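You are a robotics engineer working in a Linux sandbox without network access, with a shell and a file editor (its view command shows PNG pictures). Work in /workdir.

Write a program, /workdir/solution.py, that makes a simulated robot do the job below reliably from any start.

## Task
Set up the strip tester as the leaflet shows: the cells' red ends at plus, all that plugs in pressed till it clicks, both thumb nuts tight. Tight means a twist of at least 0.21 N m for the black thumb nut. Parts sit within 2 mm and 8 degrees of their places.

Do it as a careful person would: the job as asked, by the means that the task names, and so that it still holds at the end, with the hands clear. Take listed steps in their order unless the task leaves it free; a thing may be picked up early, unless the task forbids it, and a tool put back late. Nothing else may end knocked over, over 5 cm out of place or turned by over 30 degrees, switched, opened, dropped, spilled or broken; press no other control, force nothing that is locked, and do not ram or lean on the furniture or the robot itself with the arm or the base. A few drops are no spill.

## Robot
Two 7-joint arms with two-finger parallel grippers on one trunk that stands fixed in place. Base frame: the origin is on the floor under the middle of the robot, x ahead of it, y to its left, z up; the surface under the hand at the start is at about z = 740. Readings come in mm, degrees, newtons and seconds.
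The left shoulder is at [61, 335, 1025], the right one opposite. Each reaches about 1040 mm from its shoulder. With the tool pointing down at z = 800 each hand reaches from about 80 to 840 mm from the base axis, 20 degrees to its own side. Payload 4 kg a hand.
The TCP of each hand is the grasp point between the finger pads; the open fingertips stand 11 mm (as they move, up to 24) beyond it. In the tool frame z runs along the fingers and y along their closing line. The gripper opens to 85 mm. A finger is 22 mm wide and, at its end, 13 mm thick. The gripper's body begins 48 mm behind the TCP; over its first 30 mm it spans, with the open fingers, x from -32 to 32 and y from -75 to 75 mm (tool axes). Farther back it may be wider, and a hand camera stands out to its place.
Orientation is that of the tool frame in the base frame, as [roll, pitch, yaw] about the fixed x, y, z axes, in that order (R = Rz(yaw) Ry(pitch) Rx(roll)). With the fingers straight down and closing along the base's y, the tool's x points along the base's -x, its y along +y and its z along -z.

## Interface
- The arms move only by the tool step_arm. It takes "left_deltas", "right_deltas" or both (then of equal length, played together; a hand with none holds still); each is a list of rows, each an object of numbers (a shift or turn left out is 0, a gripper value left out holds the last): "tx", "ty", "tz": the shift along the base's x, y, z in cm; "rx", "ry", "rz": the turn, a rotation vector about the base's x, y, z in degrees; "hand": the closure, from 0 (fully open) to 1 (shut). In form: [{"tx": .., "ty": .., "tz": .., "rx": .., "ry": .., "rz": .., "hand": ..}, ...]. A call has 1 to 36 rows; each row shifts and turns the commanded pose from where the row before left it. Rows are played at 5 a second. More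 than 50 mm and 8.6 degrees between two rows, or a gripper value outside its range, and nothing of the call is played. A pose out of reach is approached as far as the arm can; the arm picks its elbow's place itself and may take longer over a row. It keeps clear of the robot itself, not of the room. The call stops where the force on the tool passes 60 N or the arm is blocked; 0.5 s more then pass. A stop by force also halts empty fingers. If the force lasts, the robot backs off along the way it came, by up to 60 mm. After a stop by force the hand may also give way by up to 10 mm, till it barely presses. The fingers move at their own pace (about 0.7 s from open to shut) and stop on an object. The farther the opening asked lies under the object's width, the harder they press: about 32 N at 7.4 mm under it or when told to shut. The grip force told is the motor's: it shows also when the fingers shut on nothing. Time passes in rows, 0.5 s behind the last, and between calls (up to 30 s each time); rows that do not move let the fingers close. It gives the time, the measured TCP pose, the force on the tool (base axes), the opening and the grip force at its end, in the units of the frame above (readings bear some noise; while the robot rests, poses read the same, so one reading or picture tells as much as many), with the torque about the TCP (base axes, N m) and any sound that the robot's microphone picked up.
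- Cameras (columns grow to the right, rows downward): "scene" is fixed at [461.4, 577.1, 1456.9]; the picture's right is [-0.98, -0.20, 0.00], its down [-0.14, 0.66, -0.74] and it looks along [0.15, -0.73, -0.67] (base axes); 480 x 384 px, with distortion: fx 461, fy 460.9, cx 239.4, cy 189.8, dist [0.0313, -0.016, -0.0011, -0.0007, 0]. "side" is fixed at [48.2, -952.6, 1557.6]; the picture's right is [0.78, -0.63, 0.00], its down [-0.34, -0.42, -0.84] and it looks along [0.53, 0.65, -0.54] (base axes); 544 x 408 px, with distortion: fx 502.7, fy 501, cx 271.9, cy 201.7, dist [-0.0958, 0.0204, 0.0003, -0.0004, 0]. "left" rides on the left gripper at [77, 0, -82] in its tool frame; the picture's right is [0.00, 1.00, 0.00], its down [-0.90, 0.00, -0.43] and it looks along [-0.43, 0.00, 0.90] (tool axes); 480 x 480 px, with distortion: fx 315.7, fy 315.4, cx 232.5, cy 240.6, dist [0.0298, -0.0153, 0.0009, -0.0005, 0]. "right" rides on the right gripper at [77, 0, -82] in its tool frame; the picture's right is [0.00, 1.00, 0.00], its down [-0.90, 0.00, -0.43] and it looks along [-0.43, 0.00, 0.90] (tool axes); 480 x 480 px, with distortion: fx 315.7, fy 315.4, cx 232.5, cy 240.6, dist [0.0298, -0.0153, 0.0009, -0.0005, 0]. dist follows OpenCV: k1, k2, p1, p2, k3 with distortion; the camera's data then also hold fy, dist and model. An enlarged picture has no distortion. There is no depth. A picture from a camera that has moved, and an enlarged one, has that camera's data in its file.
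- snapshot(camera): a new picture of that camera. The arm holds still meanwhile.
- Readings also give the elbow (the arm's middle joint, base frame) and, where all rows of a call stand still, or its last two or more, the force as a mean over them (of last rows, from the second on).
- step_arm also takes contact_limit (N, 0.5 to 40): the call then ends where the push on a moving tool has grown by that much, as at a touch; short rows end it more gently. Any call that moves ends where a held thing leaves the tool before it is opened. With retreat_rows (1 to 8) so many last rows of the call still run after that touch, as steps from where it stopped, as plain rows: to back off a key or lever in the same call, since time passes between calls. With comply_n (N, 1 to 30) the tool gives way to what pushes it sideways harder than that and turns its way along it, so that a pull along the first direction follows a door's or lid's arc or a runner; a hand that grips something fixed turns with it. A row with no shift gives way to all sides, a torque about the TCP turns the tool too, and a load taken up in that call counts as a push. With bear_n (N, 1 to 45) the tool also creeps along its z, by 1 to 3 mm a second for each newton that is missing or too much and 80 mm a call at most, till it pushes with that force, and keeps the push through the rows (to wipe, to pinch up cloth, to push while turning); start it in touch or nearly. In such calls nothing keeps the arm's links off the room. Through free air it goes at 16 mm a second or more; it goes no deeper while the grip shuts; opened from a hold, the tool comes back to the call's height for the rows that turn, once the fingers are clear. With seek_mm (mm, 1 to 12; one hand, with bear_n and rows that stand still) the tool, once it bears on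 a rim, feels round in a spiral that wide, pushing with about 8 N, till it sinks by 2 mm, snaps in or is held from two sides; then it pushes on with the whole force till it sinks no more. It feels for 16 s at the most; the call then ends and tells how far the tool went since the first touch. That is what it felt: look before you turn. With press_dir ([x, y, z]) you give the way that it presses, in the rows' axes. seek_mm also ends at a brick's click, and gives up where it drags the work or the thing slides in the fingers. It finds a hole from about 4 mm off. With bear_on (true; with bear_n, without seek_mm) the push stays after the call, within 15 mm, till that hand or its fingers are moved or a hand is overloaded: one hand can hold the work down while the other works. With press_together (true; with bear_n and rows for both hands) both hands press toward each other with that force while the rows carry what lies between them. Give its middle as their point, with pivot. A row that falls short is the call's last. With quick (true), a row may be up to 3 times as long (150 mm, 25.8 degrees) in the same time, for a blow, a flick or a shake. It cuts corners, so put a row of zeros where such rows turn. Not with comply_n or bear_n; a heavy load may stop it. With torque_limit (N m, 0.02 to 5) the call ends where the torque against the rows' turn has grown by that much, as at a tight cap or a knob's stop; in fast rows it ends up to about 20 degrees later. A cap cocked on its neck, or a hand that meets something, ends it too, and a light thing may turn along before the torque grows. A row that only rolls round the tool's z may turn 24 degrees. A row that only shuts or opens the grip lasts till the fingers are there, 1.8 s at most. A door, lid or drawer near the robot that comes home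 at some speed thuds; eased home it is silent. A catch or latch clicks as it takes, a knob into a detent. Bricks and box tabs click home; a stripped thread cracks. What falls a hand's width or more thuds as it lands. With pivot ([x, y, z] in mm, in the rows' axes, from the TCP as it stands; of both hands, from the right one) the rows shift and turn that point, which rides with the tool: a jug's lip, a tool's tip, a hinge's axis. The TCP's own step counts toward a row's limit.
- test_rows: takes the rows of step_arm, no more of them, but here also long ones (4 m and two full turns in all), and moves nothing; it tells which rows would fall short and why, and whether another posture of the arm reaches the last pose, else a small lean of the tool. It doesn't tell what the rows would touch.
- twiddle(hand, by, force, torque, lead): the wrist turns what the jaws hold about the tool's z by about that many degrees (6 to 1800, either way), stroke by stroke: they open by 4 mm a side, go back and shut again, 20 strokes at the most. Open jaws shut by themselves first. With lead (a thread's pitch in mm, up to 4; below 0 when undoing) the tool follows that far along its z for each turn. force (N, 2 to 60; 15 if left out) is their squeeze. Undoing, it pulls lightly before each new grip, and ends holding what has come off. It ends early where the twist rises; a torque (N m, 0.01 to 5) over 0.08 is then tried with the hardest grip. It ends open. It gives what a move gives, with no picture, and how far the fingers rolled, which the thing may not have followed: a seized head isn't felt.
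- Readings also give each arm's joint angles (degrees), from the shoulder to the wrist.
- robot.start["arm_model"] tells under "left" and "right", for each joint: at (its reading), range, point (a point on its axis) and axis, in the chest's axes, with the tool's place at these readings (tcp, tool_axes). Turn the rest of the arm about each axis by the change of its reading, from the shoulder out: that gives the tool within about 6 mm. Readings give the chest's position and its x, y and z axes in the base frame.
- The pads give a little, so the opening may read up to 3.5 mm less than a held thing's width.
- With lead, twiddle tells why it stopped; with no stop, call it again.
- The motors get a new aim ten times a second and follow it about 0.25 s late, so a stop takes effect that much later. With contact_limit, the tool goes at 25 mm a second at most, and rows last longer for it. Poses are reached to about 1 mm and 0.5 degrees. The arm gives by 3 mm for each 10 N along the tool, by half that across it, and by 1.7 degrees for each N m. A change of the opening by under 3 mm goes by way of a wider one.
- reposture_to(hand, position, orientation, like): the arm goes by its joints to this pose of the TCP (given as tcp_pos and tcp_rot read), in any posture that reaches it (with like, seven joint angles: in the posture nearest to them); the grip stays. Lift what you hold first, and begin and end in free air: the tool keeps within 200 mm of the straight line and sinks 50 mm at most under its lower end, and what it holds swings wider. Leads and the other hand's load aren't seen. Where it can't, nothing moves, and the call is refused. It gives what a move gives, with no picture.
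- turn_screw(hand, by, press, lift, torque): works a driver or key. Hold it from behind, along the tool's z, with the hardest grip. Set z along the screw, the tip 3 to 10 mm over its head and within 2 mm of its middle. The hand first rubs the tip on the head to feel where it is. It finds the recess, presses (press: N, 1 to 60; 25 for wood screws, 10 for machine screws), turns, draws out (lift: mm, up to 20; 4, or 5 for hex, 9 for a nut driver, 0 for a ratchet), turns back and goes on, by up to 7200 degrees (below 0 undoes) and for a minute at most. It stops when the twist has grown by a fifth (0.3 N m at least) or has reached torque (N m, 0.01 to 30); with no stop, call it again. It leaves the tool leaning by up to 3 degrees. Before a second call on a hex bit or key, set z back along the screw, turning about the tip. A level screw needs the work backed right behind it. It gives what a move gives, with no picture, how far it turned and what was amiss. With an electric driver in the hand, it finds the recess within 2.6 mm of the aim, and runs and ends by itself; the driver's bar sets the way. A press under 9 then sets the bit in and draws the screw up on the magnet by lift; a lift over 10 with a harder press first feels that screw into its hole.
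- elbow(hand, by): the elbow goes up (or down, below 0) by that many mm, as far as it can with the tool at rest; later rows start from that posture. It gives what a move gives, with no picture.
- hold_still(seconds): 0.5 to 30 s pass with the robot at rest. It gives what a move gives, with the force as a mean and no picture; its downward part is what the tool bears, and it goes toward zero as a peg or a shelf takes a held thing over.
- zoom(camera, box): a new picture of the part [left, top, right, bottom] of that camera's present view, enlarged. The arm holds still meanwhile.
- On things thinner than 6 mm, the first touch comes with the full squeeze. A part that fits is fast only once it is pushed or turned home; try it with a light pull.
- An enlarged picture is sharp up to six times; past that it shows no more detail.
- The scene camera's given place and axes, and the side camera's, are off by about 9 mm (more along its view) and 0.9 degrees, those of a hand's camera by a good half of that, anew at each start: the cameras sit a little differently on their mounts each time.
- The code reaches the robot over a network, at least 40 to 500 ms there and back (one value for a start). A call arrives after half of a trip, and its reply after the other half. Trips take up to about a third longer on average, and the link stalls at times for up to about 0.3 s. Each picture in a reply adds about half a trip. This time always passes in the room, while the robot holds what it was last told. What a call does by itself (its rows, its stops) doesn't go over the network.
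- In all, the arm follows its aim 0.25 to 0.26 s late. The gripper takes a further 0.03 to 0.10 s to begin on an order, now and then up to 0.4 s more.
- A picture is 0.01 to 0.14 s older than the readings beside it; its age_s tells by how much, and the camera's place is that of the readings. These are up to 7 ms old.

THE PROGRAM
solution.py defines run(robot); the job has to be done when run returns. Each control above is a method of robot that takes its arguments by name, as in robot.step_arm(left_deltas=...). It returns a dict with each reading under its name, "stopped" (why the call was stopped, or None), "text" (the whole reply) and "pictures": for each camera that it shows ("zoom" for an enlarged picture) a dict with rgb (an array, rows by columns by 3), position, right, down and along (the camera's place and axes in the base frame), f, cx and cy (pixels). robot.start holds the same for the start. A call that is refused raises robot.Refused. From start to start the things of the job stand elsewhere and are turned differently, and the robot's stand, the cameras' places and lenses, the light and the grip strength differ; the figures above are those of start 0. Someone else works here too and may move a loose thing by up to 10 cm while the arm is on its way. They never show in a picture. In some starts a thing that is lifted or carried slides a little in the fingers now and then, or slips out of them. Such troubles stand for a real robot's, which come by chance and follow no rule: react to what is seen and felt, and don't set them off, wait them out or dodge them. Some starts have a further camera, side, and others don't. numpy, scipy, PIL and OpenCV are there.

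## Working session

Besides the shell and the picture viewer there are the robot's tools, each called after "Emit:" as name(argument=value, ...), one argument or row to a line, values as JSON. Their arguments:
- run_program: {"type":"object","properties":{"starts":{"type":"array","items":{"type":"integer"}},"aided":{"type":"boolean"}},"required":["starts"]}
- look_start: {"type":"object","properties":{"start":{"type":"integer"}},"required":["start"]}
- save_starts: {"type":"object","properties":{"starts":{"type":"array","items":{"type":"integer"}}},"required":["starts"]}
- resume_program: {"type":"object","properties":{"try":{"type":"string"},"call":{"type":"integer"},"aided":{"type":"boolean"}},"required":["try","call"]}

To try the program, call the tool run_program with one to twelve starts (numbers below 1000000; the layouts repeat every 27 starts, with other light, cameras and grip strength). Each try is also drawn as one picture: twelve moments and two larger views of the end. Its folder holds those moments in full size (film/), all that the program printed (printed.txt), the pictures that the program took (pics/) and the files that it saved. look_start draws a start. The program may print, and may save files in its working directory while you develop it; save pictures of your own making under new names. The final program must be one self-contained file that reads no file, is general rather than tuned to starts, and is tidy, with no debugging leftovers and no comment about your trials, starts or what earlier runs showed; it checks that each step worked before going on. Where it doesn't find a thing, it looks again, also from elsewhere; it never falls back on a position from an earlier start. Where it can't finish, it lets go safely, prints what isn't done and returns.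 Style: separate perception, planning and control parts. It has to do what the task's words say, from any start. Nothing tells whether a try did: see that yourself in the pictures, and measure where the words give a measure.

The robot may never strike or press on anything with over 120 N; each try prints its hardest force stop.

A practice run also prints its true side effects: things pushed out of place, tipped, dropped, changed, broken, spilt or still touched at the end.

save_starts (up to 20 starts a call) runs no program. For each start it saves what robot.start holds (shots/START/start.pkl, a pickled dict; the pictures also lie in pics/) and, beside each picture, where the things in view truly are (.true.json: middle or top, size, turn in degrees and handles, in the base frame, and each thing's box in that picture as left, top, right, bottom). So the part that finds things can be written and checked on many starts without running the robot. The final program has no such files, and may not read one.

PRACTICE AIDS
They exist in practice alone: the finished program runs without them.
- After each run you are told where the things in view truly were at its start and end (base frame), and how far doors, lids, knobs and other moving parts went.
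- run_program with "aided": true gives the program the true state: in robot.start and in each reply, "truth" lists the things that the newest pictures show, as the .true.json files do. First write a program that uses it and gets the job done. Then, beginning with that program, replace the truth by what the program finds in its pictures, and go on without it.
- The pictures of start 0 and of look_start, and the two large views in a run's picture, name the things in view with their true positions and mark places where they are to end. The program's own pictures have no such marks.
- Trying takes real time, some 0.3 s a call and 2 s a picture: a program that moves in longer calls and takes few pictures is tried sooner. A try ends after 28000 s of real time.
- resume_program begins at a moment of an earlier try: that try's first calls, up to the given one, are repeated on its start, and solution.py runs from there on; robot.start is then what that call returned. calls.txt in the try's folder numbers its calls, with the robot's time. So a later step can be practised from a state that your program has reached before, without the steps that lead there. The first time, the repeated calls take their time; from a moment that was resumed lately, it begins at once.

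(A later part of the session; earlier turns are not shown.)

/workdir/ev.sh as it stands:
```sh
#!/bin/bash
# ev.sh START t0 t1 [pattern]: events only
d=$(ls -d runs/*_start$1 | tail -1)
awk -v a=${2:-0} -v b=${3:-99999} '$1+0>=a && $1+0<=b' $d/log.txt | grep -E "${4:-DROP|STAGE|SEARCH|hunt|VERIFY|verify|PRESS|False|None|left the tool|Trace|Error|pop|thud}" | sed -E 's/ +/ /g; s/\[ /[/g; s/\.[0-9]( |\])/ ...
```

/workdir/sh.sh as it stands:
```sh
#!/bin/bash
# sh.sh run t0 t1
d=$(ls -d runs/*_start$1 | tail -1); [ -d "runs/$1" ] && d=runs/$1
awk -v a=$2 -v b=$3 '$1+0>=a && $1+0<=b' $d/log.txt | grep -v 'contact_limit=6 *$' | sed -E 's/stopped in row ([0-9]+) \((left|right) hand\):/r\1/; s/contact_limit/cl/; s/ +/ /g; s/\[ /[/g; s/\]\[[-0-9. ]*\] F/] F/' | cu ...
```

Emit:
run_program(
  starts=[243,232,233,222,229,240,221,223,217,218,226,230],
)

```text
start 243: the program ran to its end; ended at 2108 s after 723 calls; force stops 0; side effects: none; picture: runs/025_start243/film.png
truly, at the start (base frame, mm): white end stop middle [778.0, 214.0, 756.0], turned 156.0 degrees; spacer sleeve middle [532.0, -312.0, 756.0], turned -16.0 degrees; white end stop middle [782.0, 99.0, 756.0], turned 6.0 degrees; spacer sleeve middle [761.0, -411.0, 756.0], turned -145.0 degrees; sample strip middle [580.0, -132.0, 750.0], turned -176.0 degrees; clear press plate middle [635.0, 50.0, 756.0], turned -90.0 degrees; brown probe block middle [571.0, 96.0, 752.0], turned 136.0 degrees; brown probe block middle [529.0, 0.0, 752.0], turned 50.0 degrees; brown probe block middle [548.0, 45.0, 752.0], turned -94.0 degrees; brown probe block middle [722.0, 116.0, 752.0], turned -39.0 degrees; brown probe block middle [699.0, 205.0, 752.0], turned -53.0 degrees; brown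 probe block middle [562.0, -81.0, 752.0], turned 69.0 degrees; black thumb nut middle [743.0, -295.0, 747.0], turned -114.0 degrees; black thumb nut middle [664.0, -395.0, 747.0], turned 160.0 degrees; teal round cell middle [532.0, -234.0, 747.0], turned -21.0 degrees; teal round cell middle [660.0, -255.0, 749.0], turned -39.0 degrees
truly, at the end (base frame, mm): white end stop middle [808.0, -159.0, 790.0], turned -89.0 degrees; spacer sleeve middle [809.0, 14.0, 790.0], turned 13.0 degrees; white end stop middle [808.0, -22.0, 790.0], turned 89.0 degrees; spacer sleeve middle [809.0, -194.0, 790.0], turned -132.0 degrees; sample strip middle [808.0, -90.0, 803.0], turned -90.0 degrees; clear press plate middle [809.0, -91.0, 811.0], turned -90.0 degrees; brown probe block middle [809.0, -38.0, 788.0], turned 90.0 degrees; brown probe block middle [809.0, -101.0, 788.0], turned -89.0 degrees; brown probe block middle [809.0, -59.0, 788.0], turned -89.0 degrees; brown probe block middle [809.0, -122.0, 788.0], turned -90.0 degrees; brown probe block middle [809.0, -143.0, 788.0], turned -90.0 degrees; brown probe block middle [809.0, -80.0, 788.0], turned -90.0 degrees; black thumb nut middle [809.0, -194.0, 822.0], turned -168.0 degrees; black thumb nut middle [809.0, 14.0, 822.0], turned -156.0 degrees; teal round cell middle [731.0, -52.0, 784.0], turned -89.0 degrees; teal round cell middle [660.0, -255.0, 749.0], turned -39.0 degrees
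Stopped: practice time cap. Not done: cell (not fitted), fuse (not fitted), relay (not fitted), green lamp (not fitted), red lamp (not fitted).
fitted 15 t 2107.9 MB 269 cpu 369

start 232: the program ran to its end; ended at 977 s after 395 calls; force stops 0; side effects: none; picture: runs/025_start232/film.png
truly, at the start (base frame, mm): white end stop middle [608.0, 175.0, 756.0], turned -125.0 degrees; spacer sleeve middle [350.0, -72.0, 756.0], turned -8.0 degrees; white end stop middle [676.0, 117.0, 756.0], turned -9.0 degrees; spacer sleeve middle [386.0, -313.0, 756.0], turned 142.0 degrees; sample strip middle [485.0, -165.0, 755.0], turned -90.0 degrees; clear press plate middle [485.0, 50.0, 756.0], turned -90.0 degrees; brown probe block middle [553.0, 116.0, 752.0], turned -165.0 degrees; brown probe block middle [427.0, 32.0, 752.0], turned 36.0 degrees; brown probe block middle [355.0, 41.0, 752.0], turned -75.0 degrees; brown probe block middle [554.0, 173.0, 752.0], turned -178.0 degrees; brown probe block middle [382.0, -129.0, 752.0], turned 105.0 degrees; brown probe block middle [570.0, -359.0, 752.0], turned -18.0 degrees; black thumb nut middle [569.0, -271.0, 747.0], turned 127.0 degrees; black thumb nut middle [622.0, -395.0, 747.0], turned 170.0 degrees; teal round cell middle [460.0, -242.0, 747.0], turned -46.0 degrees; teal round cell middle [500.0, -305.0, 751.0], turned -90.0 degrees
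truly, at the end (base frame, mm): white end stop middle [658.0, -159.0, 790.0], turned -90.0 degrees; spacer sleeve middle [659.0, -194.0, 790.0], turned -44.0 degrees; white end stop middle [659.0, -21.0, 790.0], turned 90.0 degrees; spacer sleeve middle [659.0, 14.0, 790.0], turned 126.0 degrees; sample strip middle [659.0, -90.0, 803.0], turned -90.0 degrees; clear press plate middle [659.0, -89.0, 811.0], turned -90.0 degrees; brown probe block middle [659.0, -122.0, 788.0], turned -90.0 degrees; brown probe block middle [659.0, -80.0, 788.0], turned 90.0 degrees; brown probe block middle [659.0, -58.0, 788.0], turned -89.0 degrees; brown probe block middle [659.0, -142.0, 788.0], turned -90.0 degrees; brown probe block middle [659.0, -38.0, 788.0], turned 90.0 degrees; brown probe block middle [659.0, -101.0, 788.0], turned 90.0 degrees; black thumb nut middle [659.0, 14.0, 822.0], turned 90.0 degrees; black thumb nut middle [659.0, -194.0, 822.0], turned 161.0 degrees; teal round cell middle [581.0, 14.0, 785.0], turned -90.0 degrees; teal round cell middle [581.0, -52.0, 784.0], turned -90.0 degrees
fitted 20 t 976.9 MB 355 cpu 181

start 233: the program ran to its end; ended at 1231 s after 506 calls; force stops 0; side effects: none; picture: runs/025_start233/film.png
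truly, at the start (base frame, mm): white end stop middle [694.0, 380.0, 756.0], turned -82.0 degrees; spacer sleeve middle [518.0, -149.0, 756.0], turned -117.0 degrees; white end stop middle [505.0, 300.0, 756.0], turned 10.0 degrees; spacer sleeve middle [734.0, -187.0, 756.0], turned 114.0 degrees; sample strip middle [585.0, 35.0, 755.0], turned -90.0 degrees; clear press plate middle [585.0, 250.0, 756.0], turned -90.0 degrees; brown probe block middle [637.0, 227.0, 752.0], turned -167.0 degrees; brown probe block middle [636.0, 113.0, 752.0], turned -159.0 degrees; brown probe block middle [461.0, -10.0, 752.0], turned 128.0 degrees; brown probe block middle [523.0, -96.0, 752.0], turned -180.0 degrees; brown probe block middle [673.0, 453.0, 752.0], turned 143.0 degrees; brown probe block middle [472.0, 128.0, 752.0], turned -17.0 degrees; black thumb nut middle [774.0, -70.0, 747.0], turned -27.0 degrees; black thumb nut middle [709.0, -129.0, 747.0], turned 147.0 degrees; teal round cell middle [500.0, 56.0, 747.0], turned 87.0 degrees; teal round cell middle [642.0, -52.0, 747.0], turned -138.0 degrees
truly, at the end (base frame, mm): white end stop middle [760.0, 41.0, 790.0], turned -90.0 degrees; spacer sleeve middle [759.0, 214.0, 790.0], turned -117.0 degrees; white end stop middle [760.0, 178.0, 790.0], turned 90.0 degrees; spacer sleeve middle [760.0, 6.0, 790.0], turned -140.0 degrees; sample strip middle [760.0, 110.0, 803.0], turned -90.0 degrees; clear press plate middle [758.0, 111.0, 811.0], turned -90.0 degrees; brown probe block middle [759.0, 141.0, 788.0], turned 90.0 degrees; brown probe block middle [759.0, 162.0, 788.0], turned -90.0 degrees; brown probe block middle [759.0, 78.0, 788.0], turned 90.0 degrees; brown probe block middle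 [759.0, 120.0, 788.0], turned 90.0 degrees; brown probe block middle [759.0, 57.0, 788.0], turned 90.0 degrees; brown probe block middle [759.0, 99.0, 788.0], turned 90.0 degrees; black thumb nut middle [759.0, 6.0, 822.0], turned -60.0 degrees; black thumb nut middle [759.0, 214.0, 822.0], turned 157.0 degrees; teal round cell middle [681.0, 214.0, 785.0], turned -90.0 degrees; teal round cell middle [681.0, 148.0, 785.0], turned -91.0 degrees
fitted 20 t 1231.4 MB 358 cpu 326

start 222: the program ran to its end; ended at 1115 s after 438 calls; force stops 0; side effects: none; picture: runs/025_start222/film.png
truly, at the start (base frame, mm): white end stop middle [433.0, 72.0, 756.0], turned 7.0 degrees; spacer sleeve middle [536.0, -378.0, 756.0], turned -110.0 degrees; white end stop middle [542.0, 81.0, 756.0], turned 173.0 degrees; spacer sleeve middle [263.0, -216.0, 756.0], turned -22.0 degrees; sample strip middle [335.0, -215.0, 755.0], turned -90.0 degrees; clear press plate middle [335.0, 0.0, 756.0], turned -90.0 degrees; brown probe block middle [300.0, 150.0, 752.0], turned -105.0 degrees; brown probe block middle [241.0, 36.0, 752.0], turned -3.0 degrees; brown probe block middle [442.0, 175.0, 752.0], turned -99.0 degrees; brown probe block middle [256.0, -175.0, 752.0], turned -63.0 degrees; brown probe block middle [405.0, 133.0, 752.0], turned 97.0 degrees; brown probe block middle [266.0, -281.0, 752.0], turned -102.0 degrees; black thumb nut middle [565.0, -300.0, 747.0], turned -37.0 degrees; black thumb nut middle [410.0, -392.0, 747.0], turned -153.0 degrees; teal round cell middle [300.0, -355.0, 751.0], turned -90.0 degrees; teal round cell middle [350.0, -355.0, 751.0], turned -90.0 degrees
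truly, at the end (base frame, mm): white end stop middle [509.0, -210.0, 790.0], turned -90.0 degrees; spacer sleeve middle [509.0, -244.0, 790.0], turned -78.0 degrees; white end stop middle [508.0, -71.0, 790.0], turned 90.0 degrees; spacer sleeve middle [510.0, -36.0, 790.0], turned -112.0 degrees; sample strip middle [509.0, -141.0, 803.0], turned -90.0 degrees; clear press plate middle [509.0, -140.0, 811.0], turned -90.0 degrees; brown probe block middle [509.0, -151.0, 788.0], turned -89.0 degrees; brown probe block middle [509.0, -88.0, 788.0], turned -90.0 degrees; brown probe block middle [509.0, -130.0, 788.0], turned -90.0 degrees; brown probe block middle [509.0, -172.0, 788.0], turned -90.0 degrees; brown probe block middle [509.0, -109.0, 788.0], turned 90.0 degrees; brown probe block middle [509.0, -193.0, 788.0], turned 90.0 degrees; black thumb nut middle [509.0, -36.0, 822.0], turned -44.0 degrees; black thumb nut middle [509.0, -244.0, 822.0], turned -141.0 degrees; teal round cell middle [431.0, -36.0, 784.0], turned -90.0 degrees; teal round cell middle [431.0, -102.0, 785.0], turned -90.0 degrees
fitted 20 t 1114.3 MB 371 cpu 222

start 229: the program ran to its end; ended at 986 s after 440 calls; force stops 0; side effects: none; picture: runs/025_start229/film.png
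truly, at the start (base frame, mm): white end stop middle [744.0, 214.0, 756.0], turned -111.0 degrees; spacer sleeve middle [574.0, -308.0, 756.0], turned -56.0 degrees; white end stop middle [661.0, 234.0, 756.0], turned -28.0 degrees; spacer sleeve middle [674.0, -343.0, 756.0], turned 78.0 degrees; sample strip middle [536.0, -73.0, 755.0], turned -90.0 degrees; clear press plate middle [535.0, 150.0, 756.0], turned -90.0 degrees; brown probe block middle [812.0, 307.0, 752.0], turned 109.0 degrees; brown probe block middle [594.0, 223.0, 752.0], turned 113.0 degrees; brown probe block middle [442.0, 250.0, 752.0], turned 137.0 degrees; brown probe block middle [614.0, 173.0, 752.0], turned -76.0 degrees; brown probe block middle [616.0, 303.0, 752.0], turned 19.0 degrees; brown probe block middle [444.0, -144.0, 752.0], turned -81.0 degrees; black thumb nut middle [746.0, -153.0, 747.0], turned -53.0 degrees; black thumb nut middle [759.0, -279.0, 747.0], turned -151.0 degrees; teal round cell middle [485.0, -286.0, 747.0], turned 172.0 degrees; teal round cell middle [701.0, -235.0, 747.0], turned 132.0 degrees
truly, at the end (base frame, mm): white end stop middle [709.0, 79.0, 790.0], turned 90.0 degrees; spacer sleeve middle [709.0, -93.0, 790.0], turned -83.0 degrees; white end stop middle [709.0, -60.0, 790.0], turned -90.0 degrees; spacer sleeve middle [709.0, 113.0, 790.0], turned 111.0 degrees; sample strip middle [709.0, 11.0, 803.0], turned -90.0 degrees; clear press plate middle [710.0, 10.0, 811.0], turned -90.0 degrees; brown probe block middle [709.0, -43.0, 788.0], turned 90.0 degrees; brown probe block middle [709.0, -22.0, 788.0], turned 90.0 degrees; brown probe block middle [709.0, 62.0, 788.0], turned 90.0 degrees; brown probe block middle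 [709.0, 20.0, 788.0], turned -90.0 degrees; brown probe block middle [709.0, 41.0, 788.0], turned -90.0 degrees; brown probe block middle [709.0, -1.0, 788.0], turned -90.0 degrees; black thumb nut middle [709.0, 114.0, 822.0], turned -118.0 degrees; black thumb nut middle [709.0, -94.0, 822.0], turned 177.0 degrees; teal round cell middle [631.0, 48.0, 784.0], turned -90.0 degrees; teal round cell middle [631.0, 114.0, 784.0], turned -90.0 degrees
fitted 20 t 986.4 MB 369 cpu 186

start 240: the program ran to its end; ended at 951 s after 426 calls; force stops 0; side effects: none; picture: runs/025_start240/film.png
truly, at the start (base frame, mm): white end stop middle [537.0, 270.0, 756.0], turned -134.0 degrees; spacer sleeve middle [768.0, -177.0, 756.0], turned -69.0 degrees; white end stop middle [510.0, 368.0, 756.0], turned -20.0 degrees; spacer sleeve middle [369.0, 47.0, 756.0], turned 136.0 degrees; sample strip middle [435.0, -15.0, 755.0], turned -90.0 degrees; clear press plate middle [435.0, 200.0, 756.0], turned -90.0 degrees; brown probe block middle [333.0, 255.0, 752.0], turned 157.0 degrees; brown probe block middle [565.0, 373.0, 752.0], turned 104.0 degrees; brown probe block middle [352.0, 348.0, 752.0], turned -6.0 degrees; brown probe block middle [602.0, 244.0, 752.0], turned 21.0 degrees; brown probe block middle [328.0, 200.0, 752.0], turned 85.0 degrees; brown probe block middle [326.0, -178.0, 752.0], turned -15.0 degrees; black thumb nut middle [674.0, -140.0, 747.0], turned 135.0 degrees; black thumb nut middle [758.0, -233.0, 747.0], turned -28.0 degrees; teal round cell middle [451.0, -112.0, 747.0], turned -177.0 degrees; teal round cell middle [553.0, -166.0, 747.0], turned -116.0 degrees
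truly, at the end (base frame, mm): white end stop middle [609.0, -9.0, 790.0], turned -90.0 degrees; spacer sleeve middle [608.0, -44.0, 790.0], turned -114.0 degrees; white end stop middle [609.0, 129.0, 790.0], turned 90.0 degrees; spacer sleeve middle [609.0, 164.0, 790.0], turned 167.0 degrees; sample strip middle [609.0, 60.0, 803.0], turned -89.0 degrees; clear press plate middle [608.0, 59.0, 811.0], turned -90.0 degrees; brown probe block middle [609.0, 49.0, 788.0], turned -90.0 degrees; brown probe block middle [609.0, 7.0, 788.0], turned 90.0 degrees; brown probe block middle [609.0, 70.0, 788.0], turned 90.0 degrees; brown probe block middle [609.0, 112.0, 788.0], turned 90.0 degrees; brown probe block middle [609.0, 28.0, 788.0], turned -90.0 degrees; brown probe block middle [609.0, 91.0, 788.0], turned 90.0 degrees; black thumb nut middle [609.0, -44.0, 822.0], turned 134.0 degrees; black thumb nut middle [609.0, 164.0, 822.0], turned 115.0 degrees; teal round cell middle [531.0, 164.0, 784.0], turned -90.0 degrees; teal round cell middle [531.0, 98.0, 785.0], turned -90.0 degrees
fitted 20 t 950.7 MB 360 cpu 221

start 221: the program ran to its end; ended at 939 s after 414 calls; force stops 0; side effects: none; picture: runs/025_start221/film.png
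truly, at the start (base frame, mm): white end stop middle [617.0, 288.0, 756.0], turned -64.0 degrees; spacer sleeve middle [603.0, -317.0, 756.0], turned -161.0 degrees; white end stop middle [697.0, 232.0, 756.0], turned -52.0 degrees; spacer sleeve middle [534.0, -294.0, 756.0], turned 109.0 degrees; sample strip middle [485.0, -65.0, 755.0], turned -90.0 degrees; clear press plate middle [485.0, 150.0, 756.0], turned -90.0 degrees; brown probe block middle [548.0, 272.0, 752.0], turned -60.0 degrees; brown probe block middle [370.0, 160.0, 752.0], turned 3.0 degrees; brown probe block middle [573.0, 201.0, 752.0], turned -169.0 degrees; brown probe block middle [391.0, 73.0, 752.0], turned -81.0 degrees; brown probe block middle [438.0, 85.0, 752.0], turned -3.0 degrees; brown probe block middle [402.0, -56.0, 752.0], turned -107.0 degrees; black thumb nut middle [662.0, -255.0, 747.0], turned 120.0 degrees; black thumb nut middle [715.0, -264.0, 747.0], turned -16.0 degrees; teal round cell middle [450.0, -205.0, 751.0], turned -90.0 degrees; teal round cell middle [572.0, -153.0, 747.0], turned -145.0 degrees
truly, at the end (base frame, mm): white end stop middle [659.0, -59.0, 790.0], turned -90.0 degrees; spacer sleeve middle [659.0, 114.0, 790.0], turned -129.0 degrees; white end stop middle [659.0, 78.0, 790.0], turned 90.0 degrees; spacer sleeve middle [659.0, -95.0, 790.0], turned 94.0 degrees; sample strip middle [659.0, 10.0, 803.0], turned -90.0 degrees; clear press plate middle [659.0, 9.0, 811.0], turned -90.0 degrees; brown probe block middle [659.0, 41.0, 788.0], turned -90.0 degrees; brown probe block middle [659.0, 20.0, 788.0], turned -90.0 degrees; brown probe block middle [659.0, 62.0, 788.0], turned 90.0 degrees; brown probe block middle [659.0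, -22.0, 788.0], turned -91.0 degrees; brown probe block middle [659.0, -1.0, 788.0], turned -90.0 degrees; brown probe block middle [659.0, -43.0, 788.0], turned -90.0 degrees; black thumb nut middle [659.0, 114.0, 822.0], turned 75.0 degrees; black thumb nut middle [659.0, -94.0, 822.0], turned -22.0 degrees; teal round cell middle [581.0, 48.0, 784.0], turned -90.0 degrees; teal round cell middle [581.0, 114.0, 784.0], turned -90.0 degrees
fitted 20 t 938.5 MB 374 cpu 192

start 223: the program ran to its end; ended at 1073 s after 426 calls; force stops 0; side effects: none; picture: runs/025_start223/film.png
truly, at the start (base frame, mm): white end stop middle [575.0, 386.0, 756.0], turned -26.0 degrees; spacer sleeve middle [420.0, 24.0, 756.0], turned -126.0 degrees; white end stop middle [402.0, 256.0, 756.0], turned 180.0 degrees; spacer sleeve middle [480.0, -259.0, 756.0], turned -90.0 degrees; sample strip middle [485.0, -15.0, 755.0], turned -90.0 degrees; clear press plate middle [504.0, 230.0, 755.0], turned 90.0 degrees; brown probe block middle [436.0, -71.0, 752.0], turned 1.0 degrees; brown probe block middle [386.0, -30.0, 752.0], turned 68.0 degrees; brown probe block middle [575.0, 261.0, 752.0], turned -114.0 degrees; brown probe block middle [438.0, 346.0, 752.0], turned 125.0 degrees; brown probe block middle [372.0, -87.0, 752.0], turned 152.0 degrees; brown probe block middle [416.0, 87.0, 752.0], turned -176.0 degrees; black thumb nut middle [643.0, -157.0, 747.0], turned -94.0 degrees; black thumb nut middle [731.0, -121.0, 747.0], turned 88.0 degrees; teal round cell middle [385.0, -181.0, 747.0], turned 13.0 degrees; teal round cell middle [533.0, -149.0, 750.0], turned 16.0 degrees
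truly, at the end (base frame, mm): white end stop middle [660.0, 129.0, 790.0], turned 90.0 degrees; spacer sleeve middle [660.0, 164.0, 790.0], turned -108.0 degrees; white end stop middle [659.0, -9.0, 790.0], turned -90.0 degrees; spacer sleeve middle [659.0, -44.0, 790.0], turned -71.0 degrees; sample strip middle [659.0, 59.0, 803.0], turned -90.0 degrees; clear press plate middle [659.0, 60.0, 811.0], turned 90.0 degrees; brown probe block middle [659.0, 49.0, 788.0], turned 90.0 degrees; brown probe block middle [659.0, 28.0, 788.0], turned 90.0 degrees; brown probe block middle [659.0, 7.0, 788.0], turned -90.0 degrees; brown probe block middle [659.0, 91.0, 788.0], turned -90.0 degrees; brown probe block middle [659.0, 112.0, 788.0], turned -89.0 degrees; brown probe block middle [659.0, 70.0, 788.0], turned 90.0 degrees; black thumb nut middle [659.0, 164.0, 822.0], turned -83.0 degrees; black thumb nut middle [659.0, -44.0, 822.0], turned 67.0 degrees; teal round cell middle [581.0, 98.0, 785.0], turned -90.0 degrees; teal round cell middle [581.0, 164.0, 784.0], turned -90.0 degrees
fitted 20 t 1073.1 MB 374 cpu 245

start 217: the program ran to its end; ended at 1056 s after 428 calls; force stops 0; side effects: none; picture: runs/025_start217/film.png
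truly, at the start (base frame, mm): white end stop middle [659.0, 312.0, 756.0], turned -8.0 degrees; spacer sleeve middle [504.0, 147.0, 756.0], turned -71.0 degrees; white end stop middle [707.0, 456.0, 756.0], turned -101.0 degrees; spacer sleeve middle [772.0, -248.0, 756.0], turned -101.0 degrees; sample strip middle [585.0, 35.0, 755.0], turned -90.0 degrees; clear press plate middle [591.0, 297.0, 756.0], turned -94.0 degrees; brown probe block middle [712.0, 401.0, 752.0], turned -159.0 degrees; brown probe block middle [534.0, 107.0, 752.0], turned -72.0 degrees; brown probe block middle [482.0, 9.0, 752.0], turned 40.0 degrees; brown probe block middle [522.0, 189.0, 752.0], turned 92.0 degrees; brown probe block middle [638.0, -29.0, 752.0], turned -8.0 degrees; brown probe block middle [483.0, 71.0, 752.0], turned 135.0 degrees; black thumb nut middle [803.0, -113.0, 747.0], turned -171.0 degrees; black thumb nut middle [913.0, -181.0, 747.0], turned -97.0 degrees; teal round cell middle [577.0, -73.0, 751.0], turned -3.0 degrees; teal round cell middle [677.0, -119.0, 747.0], turned 47.0 degrees
truly, at the end (base frame, mm): white end stop middle [759.0, 41.0, 790.0], turned -90.0 degrees; spacer sleeve middle [758.0, 214.0, 790.0], turned -71.0 degrees; white end stop middle [759.0, 179.0, 790.0], turned 90.0 degrees; spacer sleeve middle [759.0, 6.0, 790.0], turned 4.0 degrees; sample strip middle [758.0, 110.0, 803.0], turned -90.0 degrees; clear press plate middle [759.0, 109.0, 811.0], turned 90.0 degrees; brown probe block middle [759.0, 120.0, 788.0], turned 89.0 degrees; brown probe block middle [759.0, 78.0, 788.0], turned -90.0 degrees; brown probe block middle [759.0, 57.0, 788.0], turned 90.0 degrees; brown probe block middle [759.0, 141.0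, 788.0], turned 90.0 degrees; brown probe block middle [759.0, 162.0, 788.0], turned -89.0 degrees; brown probe block middle [759.0, 99.0, 788.0], turned 90.0 degrees; black thumb nut middle [759.0, 214.0, 822.0], turned 171.0 degrees; black thumb nut middle [759.0, 6.0, 822.0], turned -130.0 degrees; teal round cell middle [681.0, 214.0, 785.0], turned -90.0 degrees; teal round cell middle [681.0, 148.0, 785.0], turned -90.0 degrees
fitted 20 t 1056.0 MB 344 cpu 182

start 218: the program ran to its end; ended at 1170 s after 492 calls; force stops 0; side effects: none; picture: runs/025_start218/film.png
truly, at the start (base frame, mm): white end stop middle [684.0, 283.0, 756.0], turned 134.0 degrees; spacer sleeve middle [640.0, -369.0, 756.0], turned 141.0 degrees; white end stop middle [731.0, 160.0, 756.0], turned -82.0 degrees; spacer sleeve middle [701.0, -349.0, 756.0], turned -20.0 degrees; sample strip middle [616.0, -151.0, 745.0], turned 88.0 degrees; clear press plate middle [585.0, 100.0, 756.0], turned -90.0 degrees; brown probe block middle [744.0, 239.0, 752.0], turned -66.0 degrees; brown probe block middle [511.0, 95.0, 752.0], turned -126.0 degrees; brown probe block middle [519.0, 2.0, 752.0], turned -21.0 degrees; brown probe block middle [469.0, 39.0, 752.0], turned -96.0 degrees; brown probe block middle [486.0, 217.0, 752.0], turned -136.0 degrees; brown probe block middle [487.0, -122.0, 752.0], turned 12.0 degrees; black thumb nut middle [767.0, -227.0, 747.0], turned -20.0 degrees; black thumb nut middle [794.0, -289.0, 747.0], turned -91.0 degrees; teal round cell middle [550.0, -255.0, 751.0], turned -90.0 degrees; teal round cell middle [686.0, -227.0, 747.0], turned -139.0 degrees
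truly, at the end (base frame, mm): white end stop middle [759.0, 29.0, 790.0], turned 87.0 degrees; spacer sleeve middle [759.0, 64.0, 790.0], turned -10.0 degrees; white end stop middle [758.0, -109.0, 790.0], turned -90.0 degrees; spacer sleeve middle [759.0, -145.0, 790.0], turned -36.0 degrees; sample strip middle [759.0, -40.0, 803.0], turned -90.0 degrees; clear press plate middle [760.0, -40.0, 811.0], turned -90.0 degrees; brown probe block middle [759.0, 12.0, 788.0], turned -91.0 degrees; brown probe block middle [759.0, -9.0, 788.0], turned 90.0 degrees; brown probe block middle [759.0, -30.0, 788.0], turned -90.0 degrees; brown probe block middle [759.0, -72.0, 788.0], turned -90.0 degrees; brown probe block middle [759.0, -93.0, 788.0], turned -90.0 degrees; brown probe block middle [759.0, -51.0, 788.0], turned -90.0 degrees; black thumb nut middle [759.0, -144.0, 822.0], turned 7.0 degrees; black thumb nut middle [759.0, 64.0, 822.0], turned -102.0 degrees; teal round cell middle [681.0, 64.0, 785.0], turned -91.0 degrees; teal round cell middle [681.0, -2.0, 784.0], turned -90.0 degrees
fitted 20 t 1169.7 MB 365 cpu 260

start 226: the program ran to its end; ended at 1386 s after 592 calls; force stops 0; side effects: none; picture: runs/025_start226/film.png
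truly, at the start (base frame, mm): white end stop middle [813.0, 245.0, 756.0], turned 37.0 degrees; spacer sleeve middle [730.0, -245.0, 756.0], turned -70.0 degrees; white end stop middle [493.0, 234.0, 756.0], turned -64.0 degrees; spacer sleeve middle [772.0, -348.0, 756.0], turned 110.0 degrees; sample strip middle [585.0, -115.0, 755.0], turned -90.0 degrees; clear press plate middle [585.0, 100.0, 756.0], turned -90.0 degrees; brown probe block middle [522.0, 91.0, 752.0], turned -93.0 degrees; brown probe block middle [527.0, -56.0, 752.0], turned 167.0 degrees; brown probe block middle [641.0, 173.0, 752.0], turned -3.0 degrees; brown probe block middle [751.0, 210.0, 752.0], turned -33.0 degrees; brown probe block middle [632.0, -131.0, 752.0], turned 65.0 degrees; brown probe block middle [490.0, -278.0, 752.0], turned 19.0 degrees; black thumb nut middle [677.0, -242.0, 747.0], turned 26.0 degrees; black thumb nut middle [727.0, -310.0, 747.0], turned 93.0 degrees; teal round cell middle [550.0, -255.0, 751.0], turned -90.0 degrees; teal round cell middle [600.0, -255.0, 751.0], turned -90.0 degrees
truly, at the end (base frame, mm): white end stop middle [758.0, 29.0, 790.0], turned 90.0 degrees; spacer sleeve middle [759.0, -145.0, 790.0], turned -84.0 degrees; white end stop middle [758.0, -110.0, 790.0], turned -90.0 degrees; spacer sleeve middle [760.0, 64.0, 790.0], turned -134.0 degrees; sample strip middle [758.0, -39.0, 803.0], turned -90.0 degrees; clear press plate middle [758.0, -40.0, 811.0], turned -90.0 degrees; brown probe block middle [759.0, 12.0, 788.0], turned -90.0 degrees; brown probe block middle [759.0, -9.0, 788.0], turned -90.0 degrees; brown probe block middle [759.0, -51.0, 788.0], turned 90.0 degrees; brown probe block middle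 [759.0, -72.0, 788.0], turned -90.0 degrees; brown probe block middle [759.0, -93.0, 788.0], turned 91.0 degrees; brown probe block middle [759.0, -30.0, 788.0], turned -90.0 degrees; black thumb nut middle [759.0, -144.0, 822.0], turned -22.0 degrees; black thumb nut middle [759.0, 64.0, 822.0], turned 81.0 degrees; teal round cell middle [681.0, -2.0, 784.0], turned -90.0 degrees; teal round cell middle [681.0, 64.0, 784.0], turned -89.0 degrees
fitted 20 t 1386.3 MB 358 cpu 293

start 230: the program ran to its end; ended at 1038 s after 442 calls; force stops 0; side effects: none; picture: runs/025_start230/film.png
truly, at the start (base frame, mm): white end stop middle [736.0, 459.0, 756.0], turned 3.0 degrees; spacer sleeve middle [723.0, -123.0, 756.0], turned 114.0 degrees; white end stop middle [782.0, 330.0, 756.0], turned 80.0 degrees; spacer sleeve middle [609.0, -200.0, 756.0], turned -46.0 degrees; sample strip middle [578.0, 29.0, 755.0], turned 16.0 degrees; clear press plate middle [585.0, 250.0, 756.0], turned -90.0 degrees; brown probe block middle [454.0, 368.0, 752.0], turned 126.0 degrees; brown probe block middle [780.0, 383.0, 752.0], turned 0.0 degrees; brown probe block middle [462.0, 183.0, 752.0], turned 48.0 degrees; brown probe block middle [520.0, 146.0, 752.0], turned 23.0 degrees; brown probe block middle [651.0, 270.0, 752.0], turned -20.0 degrees; brown probe block middle [699.0, 329.0, 752.0], turned 50.0 degrees; black thumb nut middle [787.0, -93.0, 747.0], turned -77.0 degrees; black thumb nut middle [822.0, -184.0, 747.0], turned 55.0 degrees; teal round cell middle [550.0, -105.0, 751.0], turned -90.0 degrees; teal round cell middle [600.0, -105.0, 751.0], turned -90.0 degrees
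truly, at the end (base frame, mm): white end stop middle [759.0, 179.0, 790.0], turned 90.0 degrees; spacer sleeve middle [759.0, 6.0, 790.0], turned 85.0 degrees; white end stop middle [760.0, 41.0, 790.0], turned -90.0 degrees; spacer sleeve middle [759.0, 214.0, 790.0], turned -52.0 degrees; sample strip middle [760.0, 110.0, 803.0], turned -90.0 degrees; clear press plate middle [759.0, 109.0, 811.0], turned -90.0 degrees; brown probe block middle [759.0, 100.0, 788.0], turned -90.0 degrees; brown probe block middle [759.0, 142.0, 788.0], turned -90.0 degrees; brown probe block middle [759.0, 57.0, 788.0], turned 90.0 degrees; brown probe block middle [759.0, 121.0, 788.0], turned 90.0 degrees; brown probe block middle [759.0, 163.0, 788.0], turned -90.0 degrees; brown probe block middle [759.0, 78.0, 788.0], turned -90.0 degrees; black thumb nut middle [759.0, 6.0, 822.0], turned -113.0 degrees; black thumb nut middle [759.0, 214.0, 822.0], turned 121.0 degrees; teal round cell middle [681.0, 148.0, 784.0], turned -90.0 degrees; teal round cell middle [681.0, 214.0, 785.0], turned -90.0 degrees
fitted 20 t 1038.1 MB 369 cpu 170
```

```bash
cd /workdir; cp -r src src_old7; for s in 232 233 222 229 240 221 223 217 218 226 230; do echo "== $s"; ./ev.sh $s 0 9999 "STAGE|SEARCH|VERIFY|PRESS|False|take -> None|left the tool|Trace|Error|pop|thud|crack" 130; done; ls runs/025_start232 runs/025_start232/film; tail -5 runs/025_start232/printed.txt
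```

```text
== 232
== 233
 228 SEARCH block [636 113 752]
 273 take -> None
 301 SEARCH block [636 113 752]
 346 take -> None
 346 TAKE <move 15 L <block [636 113 752] t0 h-69 s0.97> pick [630 113 778] y171 l[0 0] w36 to None STAGE>
 578 SEARCH sleeve [733 -186 756]
 625 take -> None
== 222
 482 insert -> False
 833 take -> None
 919 SEARCH fuse [417 -293 752]
 963 take -> None
== 229
 220 TAKE <move 8 L <block [812 306 752] t0 h20 s0.54> pick [802 302 771] y20 l[28 10] w18 to [465 75 740] STAGE>
 824 insert -> False
== 240
 714 TAKE <move 15 R <cell [450 -112 745] t2 h-176 s0.55> pick [450 -107 767] y-86 l[1 -15] w52 to None STAGE>
 851 take -> None
== 221
 758 take -> None
== 223
 462 SEARCH plate [503 230 753]
 515 take -> None
== 217
== 218
 299 TAKE <move 23 R <strip [615 -151 745] t13 h88 s0.71> pick [614 -202 764] y88 l[0 0] w34 to None STAGE>
 360 TAKE <move 11 R <strip [505 -83 742] t0 h102 s0.89> pick [505 -83 765] y102 l[0 0] w34 to [584 -115 752] STAGE>
 993 take -> None
== 226
 226 TAKE <move 9 L <block [752 210 752] t0 h58 s0.63> pick [752 210 768] y58 l[0 0] w18 to [510 -70 740] STAGE>
 297 TAKE <move 8 R <block [632 -131 752] t0 h154 s0.65> pick [625 -128 770] y-26 l[9 -4] w18 to [510 45 740] STAGE>
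 416 . travel R 23 [801 236 796] y-143 l[40 30] e [42 220 -52] 53 F [-0 -0 -2] T [12 -17 -3] w0.1/31 sw7 40,76,8,38,-16,17,9 STOP:
 418 SEARCH stop [818 247 814]
 475 VERIFY <stop [758 -109 790] t0 h-90 s1.00>
 548 . seek R 3 [758 16 805] y-90 l[0 42] e [-3 2 -9] 0 F [0 -0 1] T [-1 0 -1] w48.1/41 sw28 bear_n=10 seek_mm=4 STOP:stopped in r
 551 PRESS <block [759 -8 787] t0 h-0 s1.00>
 568 VERIFY <block [759 -8 787] t0 h-0 s1.00>
 579 PRESS <block [759 12 787] t0 h-0 s1.00>
 587 VERIFY <block [759 12 787] t0 h-0 s1.00>
 689 take -> None
 728 insert -> False
 743 insert -> False
== 230
 950 VERIFY <relay [681 63 793] t0 h-0 s1.00>
runs/025_start232:
calls.txt
film
film.png
log.pkl
log.txt
pics
printed.txt
solution.py

runs/025_start232/film:
00_0s.png
01_28s.png
02_68s.png
03_122s.png
04_157s.png
05_234s.png
06_301s.png
07_424s.png
08_527s.png
09_654s.png
10_905s.png
11_977s.png
fitted 20 t 976.9 MB 355 cpu 181
```

```bash
cd /workdir; ./ev.sh 243 0 9999 "TAKE|SEARCH|hunt|VERIFY|verify|PRESS|False|None|left the tool|Trace|Error|pop|thud|TIGHTEN" 150
```

```text
 66 TAKE <move 5 L <block [700 205 752] t0 h37 s0.64> pick [688 196 777] y37 l[24 18] w18 to [809 -37 775] fit>
 108 SEARCH block [700 205 752]
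 122 hunt#0 v19+4 r160 14s <block [725 274 752] t0 h29 s0.75>
 149 hunt#1 v23+4 r12 10s <block [725 274 752] t0 h29 s0.97>
 149 take -> None
 149 TAKE <move 4 L <block [571 96 752] t0 h45 s0.76> pick [561 86 777] y45 l[21 21] w18 to [809 -37 775] fit>
 189 TAKE <move 18 R <block [548 45 752] t0 h-2 s0.73> pick [547 30 775] y-92 l[2 40] w30 to [809 -58 775] fit>
 237 insert -> False
 266 insert -> False
 268 SET_DOWN R <block [-4 0 27] t139 h90 s0.98> None
 293 hunt#2 v33+4 r35 10s <block [706 194 753] t3 h0 s0.93>
 293 TAKE <move 17 R <block [706 194 753] t3 h0 s0.93> pick [704 179 776] y-88 l[3 41] w30 to [809 -58 775] fit>
 339 TAKE <move 18 R <block [562 -80 752] t0 h157 s0.67> pick [567 -68 776] y-113 l[-12 -28] w30 to [809 -79 775] fit>
 397 insert -> False
 428 insert -> False
 430 SET_DOWN R <block [0 -0 27] t151 h-90 s0.86> None
 455 hunt#3 v43+4 r35 11s <block [566 -60 752] t0 h-179 s0.97>
 455 TAKE <move 16 R <block [566 -60 752] t0 h-179 s0.97> pick [566 -75 775] y-89 l[0 40] w30 to [809 -79 775] fit>
 517 insert -> False
 540 TAKE <move 19 R <block [529 -0 752] t0 h140 s0.62> pick [536 9 777] y-130 l[-16 -21] w30 to [809 -100 775] fit>
 596 insert -> False
 626 insert -> False
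 628 SET_DOWN R <block [0 -0 27] t153 h-90 s0.89> None
 654 hunt#4 v54+4 r35 11s <block [555 -54 752] t0 h180 s0.97>
 654 TAKE <move 15 R <block [555 -54 752] t0 h180 s0.97> pick [555 -68 776] y90 l[0 30] w30 to [809 -100 775] fit>
 716 insert -> False
 737 TAKE <move 20 L <block [721 115 752] t0 h52 s0.68> pick [721 115 771] y52 l[0 0] w18 to [555 -55 740] STAGE>
 776 TAKE <move 15 R <block [555 -54 752] t0 h30 s1.00> pick [562 -66 776] y-60 l[-15 26] w30 to [809 -121 775] fit>
 831 insert -> False
 857 TAKE <move 20 L <block [725 274 752] t0 h29 s0.97> pick [725 274 771] y119 l[0 0] w30 to [720 155 740] STAGE>
 890 TAKE <move 15 R <block [720 154 752] t0 h-30 s1.00> pick [715 145 778] y-120 l[15 26] w30 to [809 -142 775] fit>
 933 insert -> False
 962 insert -> False
 964 SET_DOWN R <block [-3 0 26] t150 h90 s0.99> None
 989 hunt#5 v73+4 r35 10s <block [711 104 752] t0 h-180 s0.98>
 989 TAKE <move 14 R <block [711 104 752] t0 h-180 s0.98> pick [711 94 778] y-90 l[0 30] w30 to [809 -142 775] fit>
1045 insert -> False
1074 insert -> False
1077 SET_DOWN R <block [-3 0 27] t151 h-90 s0.99> None
1102 hunt#6 v80+4 r35 10s <block [582 -208 752] t0 h-0 s0.99>
1102 TAKE <move 14 R <block [582 -208 752] t0 h-0 s0.99> pick [581 -219 778] y-90 l[0 30] w30 to [809 -142 775] fit>
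1157 insert -> False
1188 insert -> False
1190 SET_DOWN R <block [-3 -0 28] t150 h90 s0.98> None
1214 hunt#7 v87+4 r35 10s <block [801 -290 752] t0 h150 s0.93>
1214 TAKE <move 14 R <block [801 -290 752] t0 h150 s0.93> pick [796 -299 778] y-120 l[15 26] w30 to [809 -142 775] fit>
1270 insert -> False
1299 TAKE <move 17 L <stop [778 213 756] t0 h157 s0.70> pick [775 214 769] y157 l[9 -4] w48 to [560 -70 740] STAGE>
1335 TAKE <move 11 R <stop [560 -70 756] t0 h90 s1.00> pick [560 -63 773] y-90 l[0 -30] w48 to [809 -159 774] fit>
1382 TAKE <move 22 R <stop [781 98 756] t0 h6 s0.81> pick [772 97 780] y-174 l[30 3] w48 to [809 -20 774] fit>
1417 TAKE <move 28 R <strip [579 -131 750] t7 h-176 s0.71> pick [543 -135 769] y-176 l[17 3] w34 to [808 -90 800] fit>
1452 TAKE <move 1 R <sleeve [761 -411 756] t0 h2 s0.80> pick [752 -420 770] y-133 l[14 15] w18 to [809 -193 790] fit>
1486 TAKE <move 3 L <sleeve [531 -312 756] t0 h1 s0.84> pick [535 -297 774] y76 l[-10 -39] w18 to [809 14 790] fit>
1524 TAKE <move 16 R <plate [634 50 754] t4 h90 s0.69> pick [633 22 770] y-89 l[3 40] w48 to [809 -89 807] fit>
1562 TAKE <move 0 R <nut [743 -294 747] t0 h-2 s0.81> pick [743 -295 771] y-107 l[6 19] w28 to [809 -193 830] fit>
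1591 TIGHTEN <nut [809 -193 830] t0 h-0 s1.00>
1752 TAKE <move 1 R <nut [663 -394 747] t0 h-1 s0.73> pick [661 -390 770] y119 l[15 -26] w28 to [809 14 830] fit>
1781 TIGHTEN <nut [809 14 830] t0 h-0 s1.00>
2045 TAKE <move 3 R <cell [530 -232 747] t15 h-21 s0.56> pick [534 -234 768] y159 l[-9 4] w14 to [731 -50 784] fit>
2091 TAKE <move 4 R <cell [658 -253 749] t6 h-40 s0.57> pick [660 -254 773] y140 l[-5 3] w14 to [731 15 784] fit>
```

```bash
cd /workdir; ./sh.sh 243 205 340 175 | grep -v "travel\|plan#\|hunt\|EXAMINE\|examine" | head -60; ./sh.sh 243 485 540 175 | grep -v "travel\|plan#"
```

```text
 208.3 ~ sight probe block v30 s1.00 c1.00 [-0.2 0.8 0.0][-0.0 0.0 -1.2]
 212.9 . slide R 6 [547.3 32.0 776.4] y-94 l[2 40] e [-0.2 0.5 0.6] 0.2 F [0.4 -0.7 -0.4] T [0 0 -3] w47.9/0 sw39 cl=5 
 214.9 . take R 1 [548.0 32.0 776.9] y-94 l[3 40] e [0.6 0.3 0.9] 0.2 F [0.5 -1.4 -0.7] T [1 1 2] w30.1/34 sw39 
 216.4 . slide R 3 [547.4 32.0 782.2] y-94 l[2 40] e [-0.2 0.2 -0.2] 0.0 F [0.0 0.2 -0.4] T [0 1 0] w30.1/34 sw39 cl=12 
 217.9 . slide R 3 [547.0 32.2 804.2] y-94 l[3 40] e [-0.5 0.3 -0.1] 0.1 F [-0.9 -0.4 -0.8] T [-1 -3 1] w30.1/34 sw38 
 217.9 take -> <probe block [-4.8 -0.6 27.8] t140 h90 s1.00>
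 217.9 FIT R <probe block [-4.8 -0.6 27.8] t140 h90 s1.00> [809.2 -58.1 775.0]
 222.0 ~ inhand probe block v31 s0.99 [0.2 0.1 0.0][0.1 -0.5 0.1]
 222.0 INSERT R <probe block [-4.6 0.1 27.9] t139 h90 s0.99> [804.9 -73.1 811.3] [809.2 -58.1 775.0]
 224.9 . slide R 7 [804.6 -73.4 821.6] y-88 l[6 41] e [-0.3 -0.3 -0.7] 0.2 F [0.2 0.1 -0.2] T [1 4 1] w30.1/34 sw47 cl=4 
 227.3 . lower R 8 [805.6 -73.4 813.1] y-88 l[6 41] e [0.7 -0.3 7.8] 0.1 F [0.2 -0.3 0.7] T [2 3 0] w30.1/33 sw49 cl=4 STOP:r8 TOUCH
 235.4 . seek R 3 [804.5 -74.3 812.9] y-88 l[7 42] e [-1.1 -0.9 -0.2] 1.6 F [1.9 0.2 0.7] T [7 2 1] w30.1/34 sw48 bear_n=10 seek_mm=4 STOP:r3 it sank and bears again, or is he
 237.5 . slide R 6 [804.8 -74.2 812.6] y-88 l[7 43] e [0.3 0.1 8.1] 0.3 F [-0.5 -0.2 9.6] T [8 9 -2] w30.1/34 sw48 cl=16 
 237.5 insert -> False
 239.6 . slide R 6 [804.2 -73.9 830.4] y-88 l[5 41] e [-0.7 -0.8 -5.9] 0.5 F [-0.5 0.3 0.5] T [-3 5 4] w30.1/34 sw49 
 241.4 ~ inhand probe block v32 s0.98 [0.1 0.1 -0.1][0.1 -0.1 0.1]
 241.4 INSERT R <probe block [-4.5 0.1 27.8] t139 h90 s0.98> [805.0 -73.1 811.2] [809.2 -58.1 775.0]
 244.5 . slide R 8 [804.4 -72.2 822.3] y-88 l[5 41] e [-0.6 0.9 0.1] 0.3 F [-0.2 0.0 0.8] T [-5 -4 0] w30.1/34 sw46 cl=4 
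 246.9 . lower R 8 [805.2 -73.1 812.9] y-88 l[6 41] e [0.2 0.0 7.7] 0.3 F [0.2 0.1 1.0] T [3 -1 -1] w30.1/34 sw46 cl=4 STOP:r7 TOUCH
 264.4 . seek R 3 [805.2 -73.3 812.4] y-89 l[7 41] e [0.0 -0.2 -0.5] 1.3 F [-2.0 1.0 10.2] T [11 17 3] w30.1/34 sw44 bear_n=10 seek_mm=4 
 266.4 . slide R 6 [805.8 -73.2 811.7] y-89 l[7 42] e [0.2 -0.5 9.6] 0.2 F [-6.7 -0.5 18.0] T [13 36 11] w30.1/34 sw47 cl=16 
 266.4 insert -> False
 268.7 . slide R 6 [803.6 -75.8 824.9] y-88 l[5 41] e [-1.4 -2.7 -11.3] 0.7 F [-0.1 0.1 0.0] T [-3 -1 -1] w30.1/34 sw45 
 268.7 SET_DOWN R <probe block [-4.5 0.1 27.8] t139 h90 s0.98> None
 277.7 . slide R 17 [702.7 180.3 776.6] y-88 l[5 41] e [0.4 -0.1 11.1] 0.1 F [0.1 -0.3 1.4] T [4 -2 1] w30.1/34 sw39 cl=3 STOP:r14 TOUCH
 279.9 . release R 4 [700.9 179.7 791.5] y-88 l[5 41] e [-0.2 -0.6 -0.0] 0.1 F [-0.5 0.2 1.0] T [1 0 0] w47.8/0 sw39 
 293.4 TAKE <move 17.2 R <probe block [706.1 194.5 753.1] t3 h0 s0.93> pick [704.8 179.6 776.1] y-88 l[3 41] w30 to [809.2 -58.1 775.0] fit>
 316.3 ~ sight probe block v37 s0.98 c1.00 [0.4 0.1 0.0][-0.0 0.0 -0.7]
 320.8 . slide R 5 [704.7 179.7 775.5] y-89 l[3 41] e [-0.3 0.0 -0.6] 0.3 F [-0.4 0.2 0.5] T [-1 0 -1] w48.1/0 sw40 cl=5 
 322.2 . take R 1 [704.7 179.4 775.7] y-89 l[3 41] e [-0.2 -0.3 -0.2] 0.2 F [-0.4 1.0 -0.1] T [-2 3 3] w30.2/34 sw40 
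 323.9 . slide R 3 [704.6 180.0 781.9] y-89 l[3 41] e [-0.2 0.4 0.1] 0.1 F [0.3 -0.1 0.7] T [4 2 -2] w30.2/34 sw39 cl=12 
 325.4 . slide R 3 [704.7 179.7 803.7] y-89 l[3 40] e [-0.0 -0.0 -0.1] 0.1 F [-0.2 0.1 -0.3] T [3 1 -3] w30.2/34 sw40 
 325.4 take -> <probe block [-3.2 0.2 27.1] t140 h90 s0.98>
 325.4 FIT R <probe block [-3.2 0.2 27.1] t140 h90 s0.98> [809.2 -58.1 775.0]
 329.7 ~ inhand probe block v38 s0.99 [0.2 0.3 0.1][0.4 -1.2 -0.0]
 329.7 INSERT R <probe block [-3.0 0.3 27.3] t139 h90 s0.99> [804.9 -74.1 809.6] [809.2 -58.1 775.0]
 332.8 . slide R 8 [805.0 -73.3 821.2] y-88 l[6 42] e [0.1 0.8 0.6] 0.1 F [0.1 0.1 -0.5] T [-4 1 1] w30.2/34 sw47 cl=4 
 335.1 . lower R 8 [806.0 -74.0 811.0] y-88 l[6 42] e [1.1 0.1 7.4] 0.3 F [1.9 1.2 0.5] T [-9 16 0] w30.2/34 sw43 cl=4 STOP:r7 TOUCH HEARD:snap
 335.1 insert -> True
 337.3 . release R 4 [803.3 -74.5 826.6] y-88 l[5 42] e [-1.0 -0.5 0.7] 0.4 F [1.0 0.9 0.5] T [-2 1 1] w47.8/0 sw44 
 339.6 ~ sight probe block v39 s0.98 c1.00 [-0.2 0.3 0.0][0.0 0.0 1.0]
 339.6 TAKE <move 18.5 R <probe block [562.2 -80.8 752.5] t0 h157 s0.67> pick [567.3 -68.4 776.6] y-113 l[-12 -28] w30 to [809.2 -79.1 775.0] fit>
 485.7 . take R 1 [566.0 -74.2 776.7] y-89 l[0 40] e [-0.2 0.4 0.7] 0.1 F [-0.2 0.5 -1.1] T [-2 -2 -2] w30.1/34 sw41 
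 487.2 . slide R 3 [566.1 -74.9 782.4] y-89 l[0 40] e [-0.0 -0.5 0.1] 0.1 F [-0.6 -0.5 0.3] T [1 1 2] w30.1/34 sw41 cl=12 
 488.7 . slide R 3 [565.9 -74.6 803.6] y-89 l[0 40] e [-0.2 0.0 -0.7] 0.0 F [-0.6 -0.5 0.8] T [0 -1 -3] w30.1/34 sw41 
 488.7 take -> <probe block [-5.0 0.3 27.5] t140 h-90 s0.99>
 488.7 FIT R <probe block [-5.0 0.3 27.5] t140 h-90 s0.99> [809.2 -79.1 775.0]
 492.6 ~ inhand probe block v48 s0.98 [0.2 0.1 0.0][0.1 -0.4 0.1]
 492.6 INSERT R <probe block [-4.8 0.1 27.5] t139 h-90 s0.98> [805.2 -93.6 811.2] [809.2 -79.1 775.0]
 495.7 . slide R 8 [806.0 -93.9 822.5] y-88 l[5 41] e [0.8 -0.3 0.3] 0.4 F [0.1 0.6 -0.3] T [3 0 1] w30.1/34 sw46 cl=4 
 498.1 . lower R 8 [805.5 -93.6 812.9] y-88 l[5 41] e [0.3 0.0 7.7] 0.3 F [1.7 0.1 1.4] T [-1 0 -1] w30.1/34 sw47 cl=4 STOP:r8 TOUCH
 515.6 . seek R 3 [804.9 -94.6 812.3] y-88 l[6 42] e [-0.6 -1.0 -0.6] 0.9 F [1.7 3.7 8.3] T [19 3 2] w30.1/34 sw46 bear_n=10 seek_mm=4 
 517.7 . slide R 6 [805.4 -94.5 811.6] y-88 l[6 42] e [0.7 0.3 8.9] 0.2 F [-2.3 2.9 17.1] T [17 18 0] w30.1/35 sw48 cl=16 
 517.7 insert -> False
 519.9 . slide R 6 [802.2 -97.1 822.5] y-88 l[5 40] e [-3.0 -3.5 -13.7] 1.3 F [0.1 -0.8 -1.0] T [-3 -3 2] w30.1/34 sw46 
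 522.1 ~ inhand probe block v49 s0.95 [0.2 0.2 -0.0][0.1 -0.1 0.1]
 522.1 INSERT R <probe block [-4.7 0.2 27.5] t139 h-90 s0.95> [805.1 -93.8 811.0] [809.2 -79.1 775.0]
 525.3 . slide R 8 [805.6 -94.7 823.2] y-88 l[5 41] e [0.5 -0.9 1.2] 0.1 F [0.0 -0.6 -0.2] T [-3 1 1] w30.1/34 sw43 cl=4 
 527.8 . lower R 8 [805.6 -93.9 812.2] y-88 l[5 41] e [0.5 -0.1 7.2] 0.2 F [1.8 0.4 1.8] T [2 -1 -2] w30.1/34 sw45 cl=4 STOP:r8 TOUCH
 535.6 . seek R 3 [807.3 -93.1 811.4] y-89 l[3 41] e [1.7 0.8 -0.8] 2.3 F [4.5 2.1 0.6] T [-1 17 8] w30.1/34 sw51 bear_n=10 seek_mm=4 STOP:r3 it sank and bears again, or is he
 535.6 insert -> True
 537.8 . release R 4 [802.7 -94.1 826.5] y-89 l[4 41] e [0.5 -0.8 0.1] 0.1 F [0.1 -0.5 0.2] T [-1 0 -2] w48.1/0 sw44 
```

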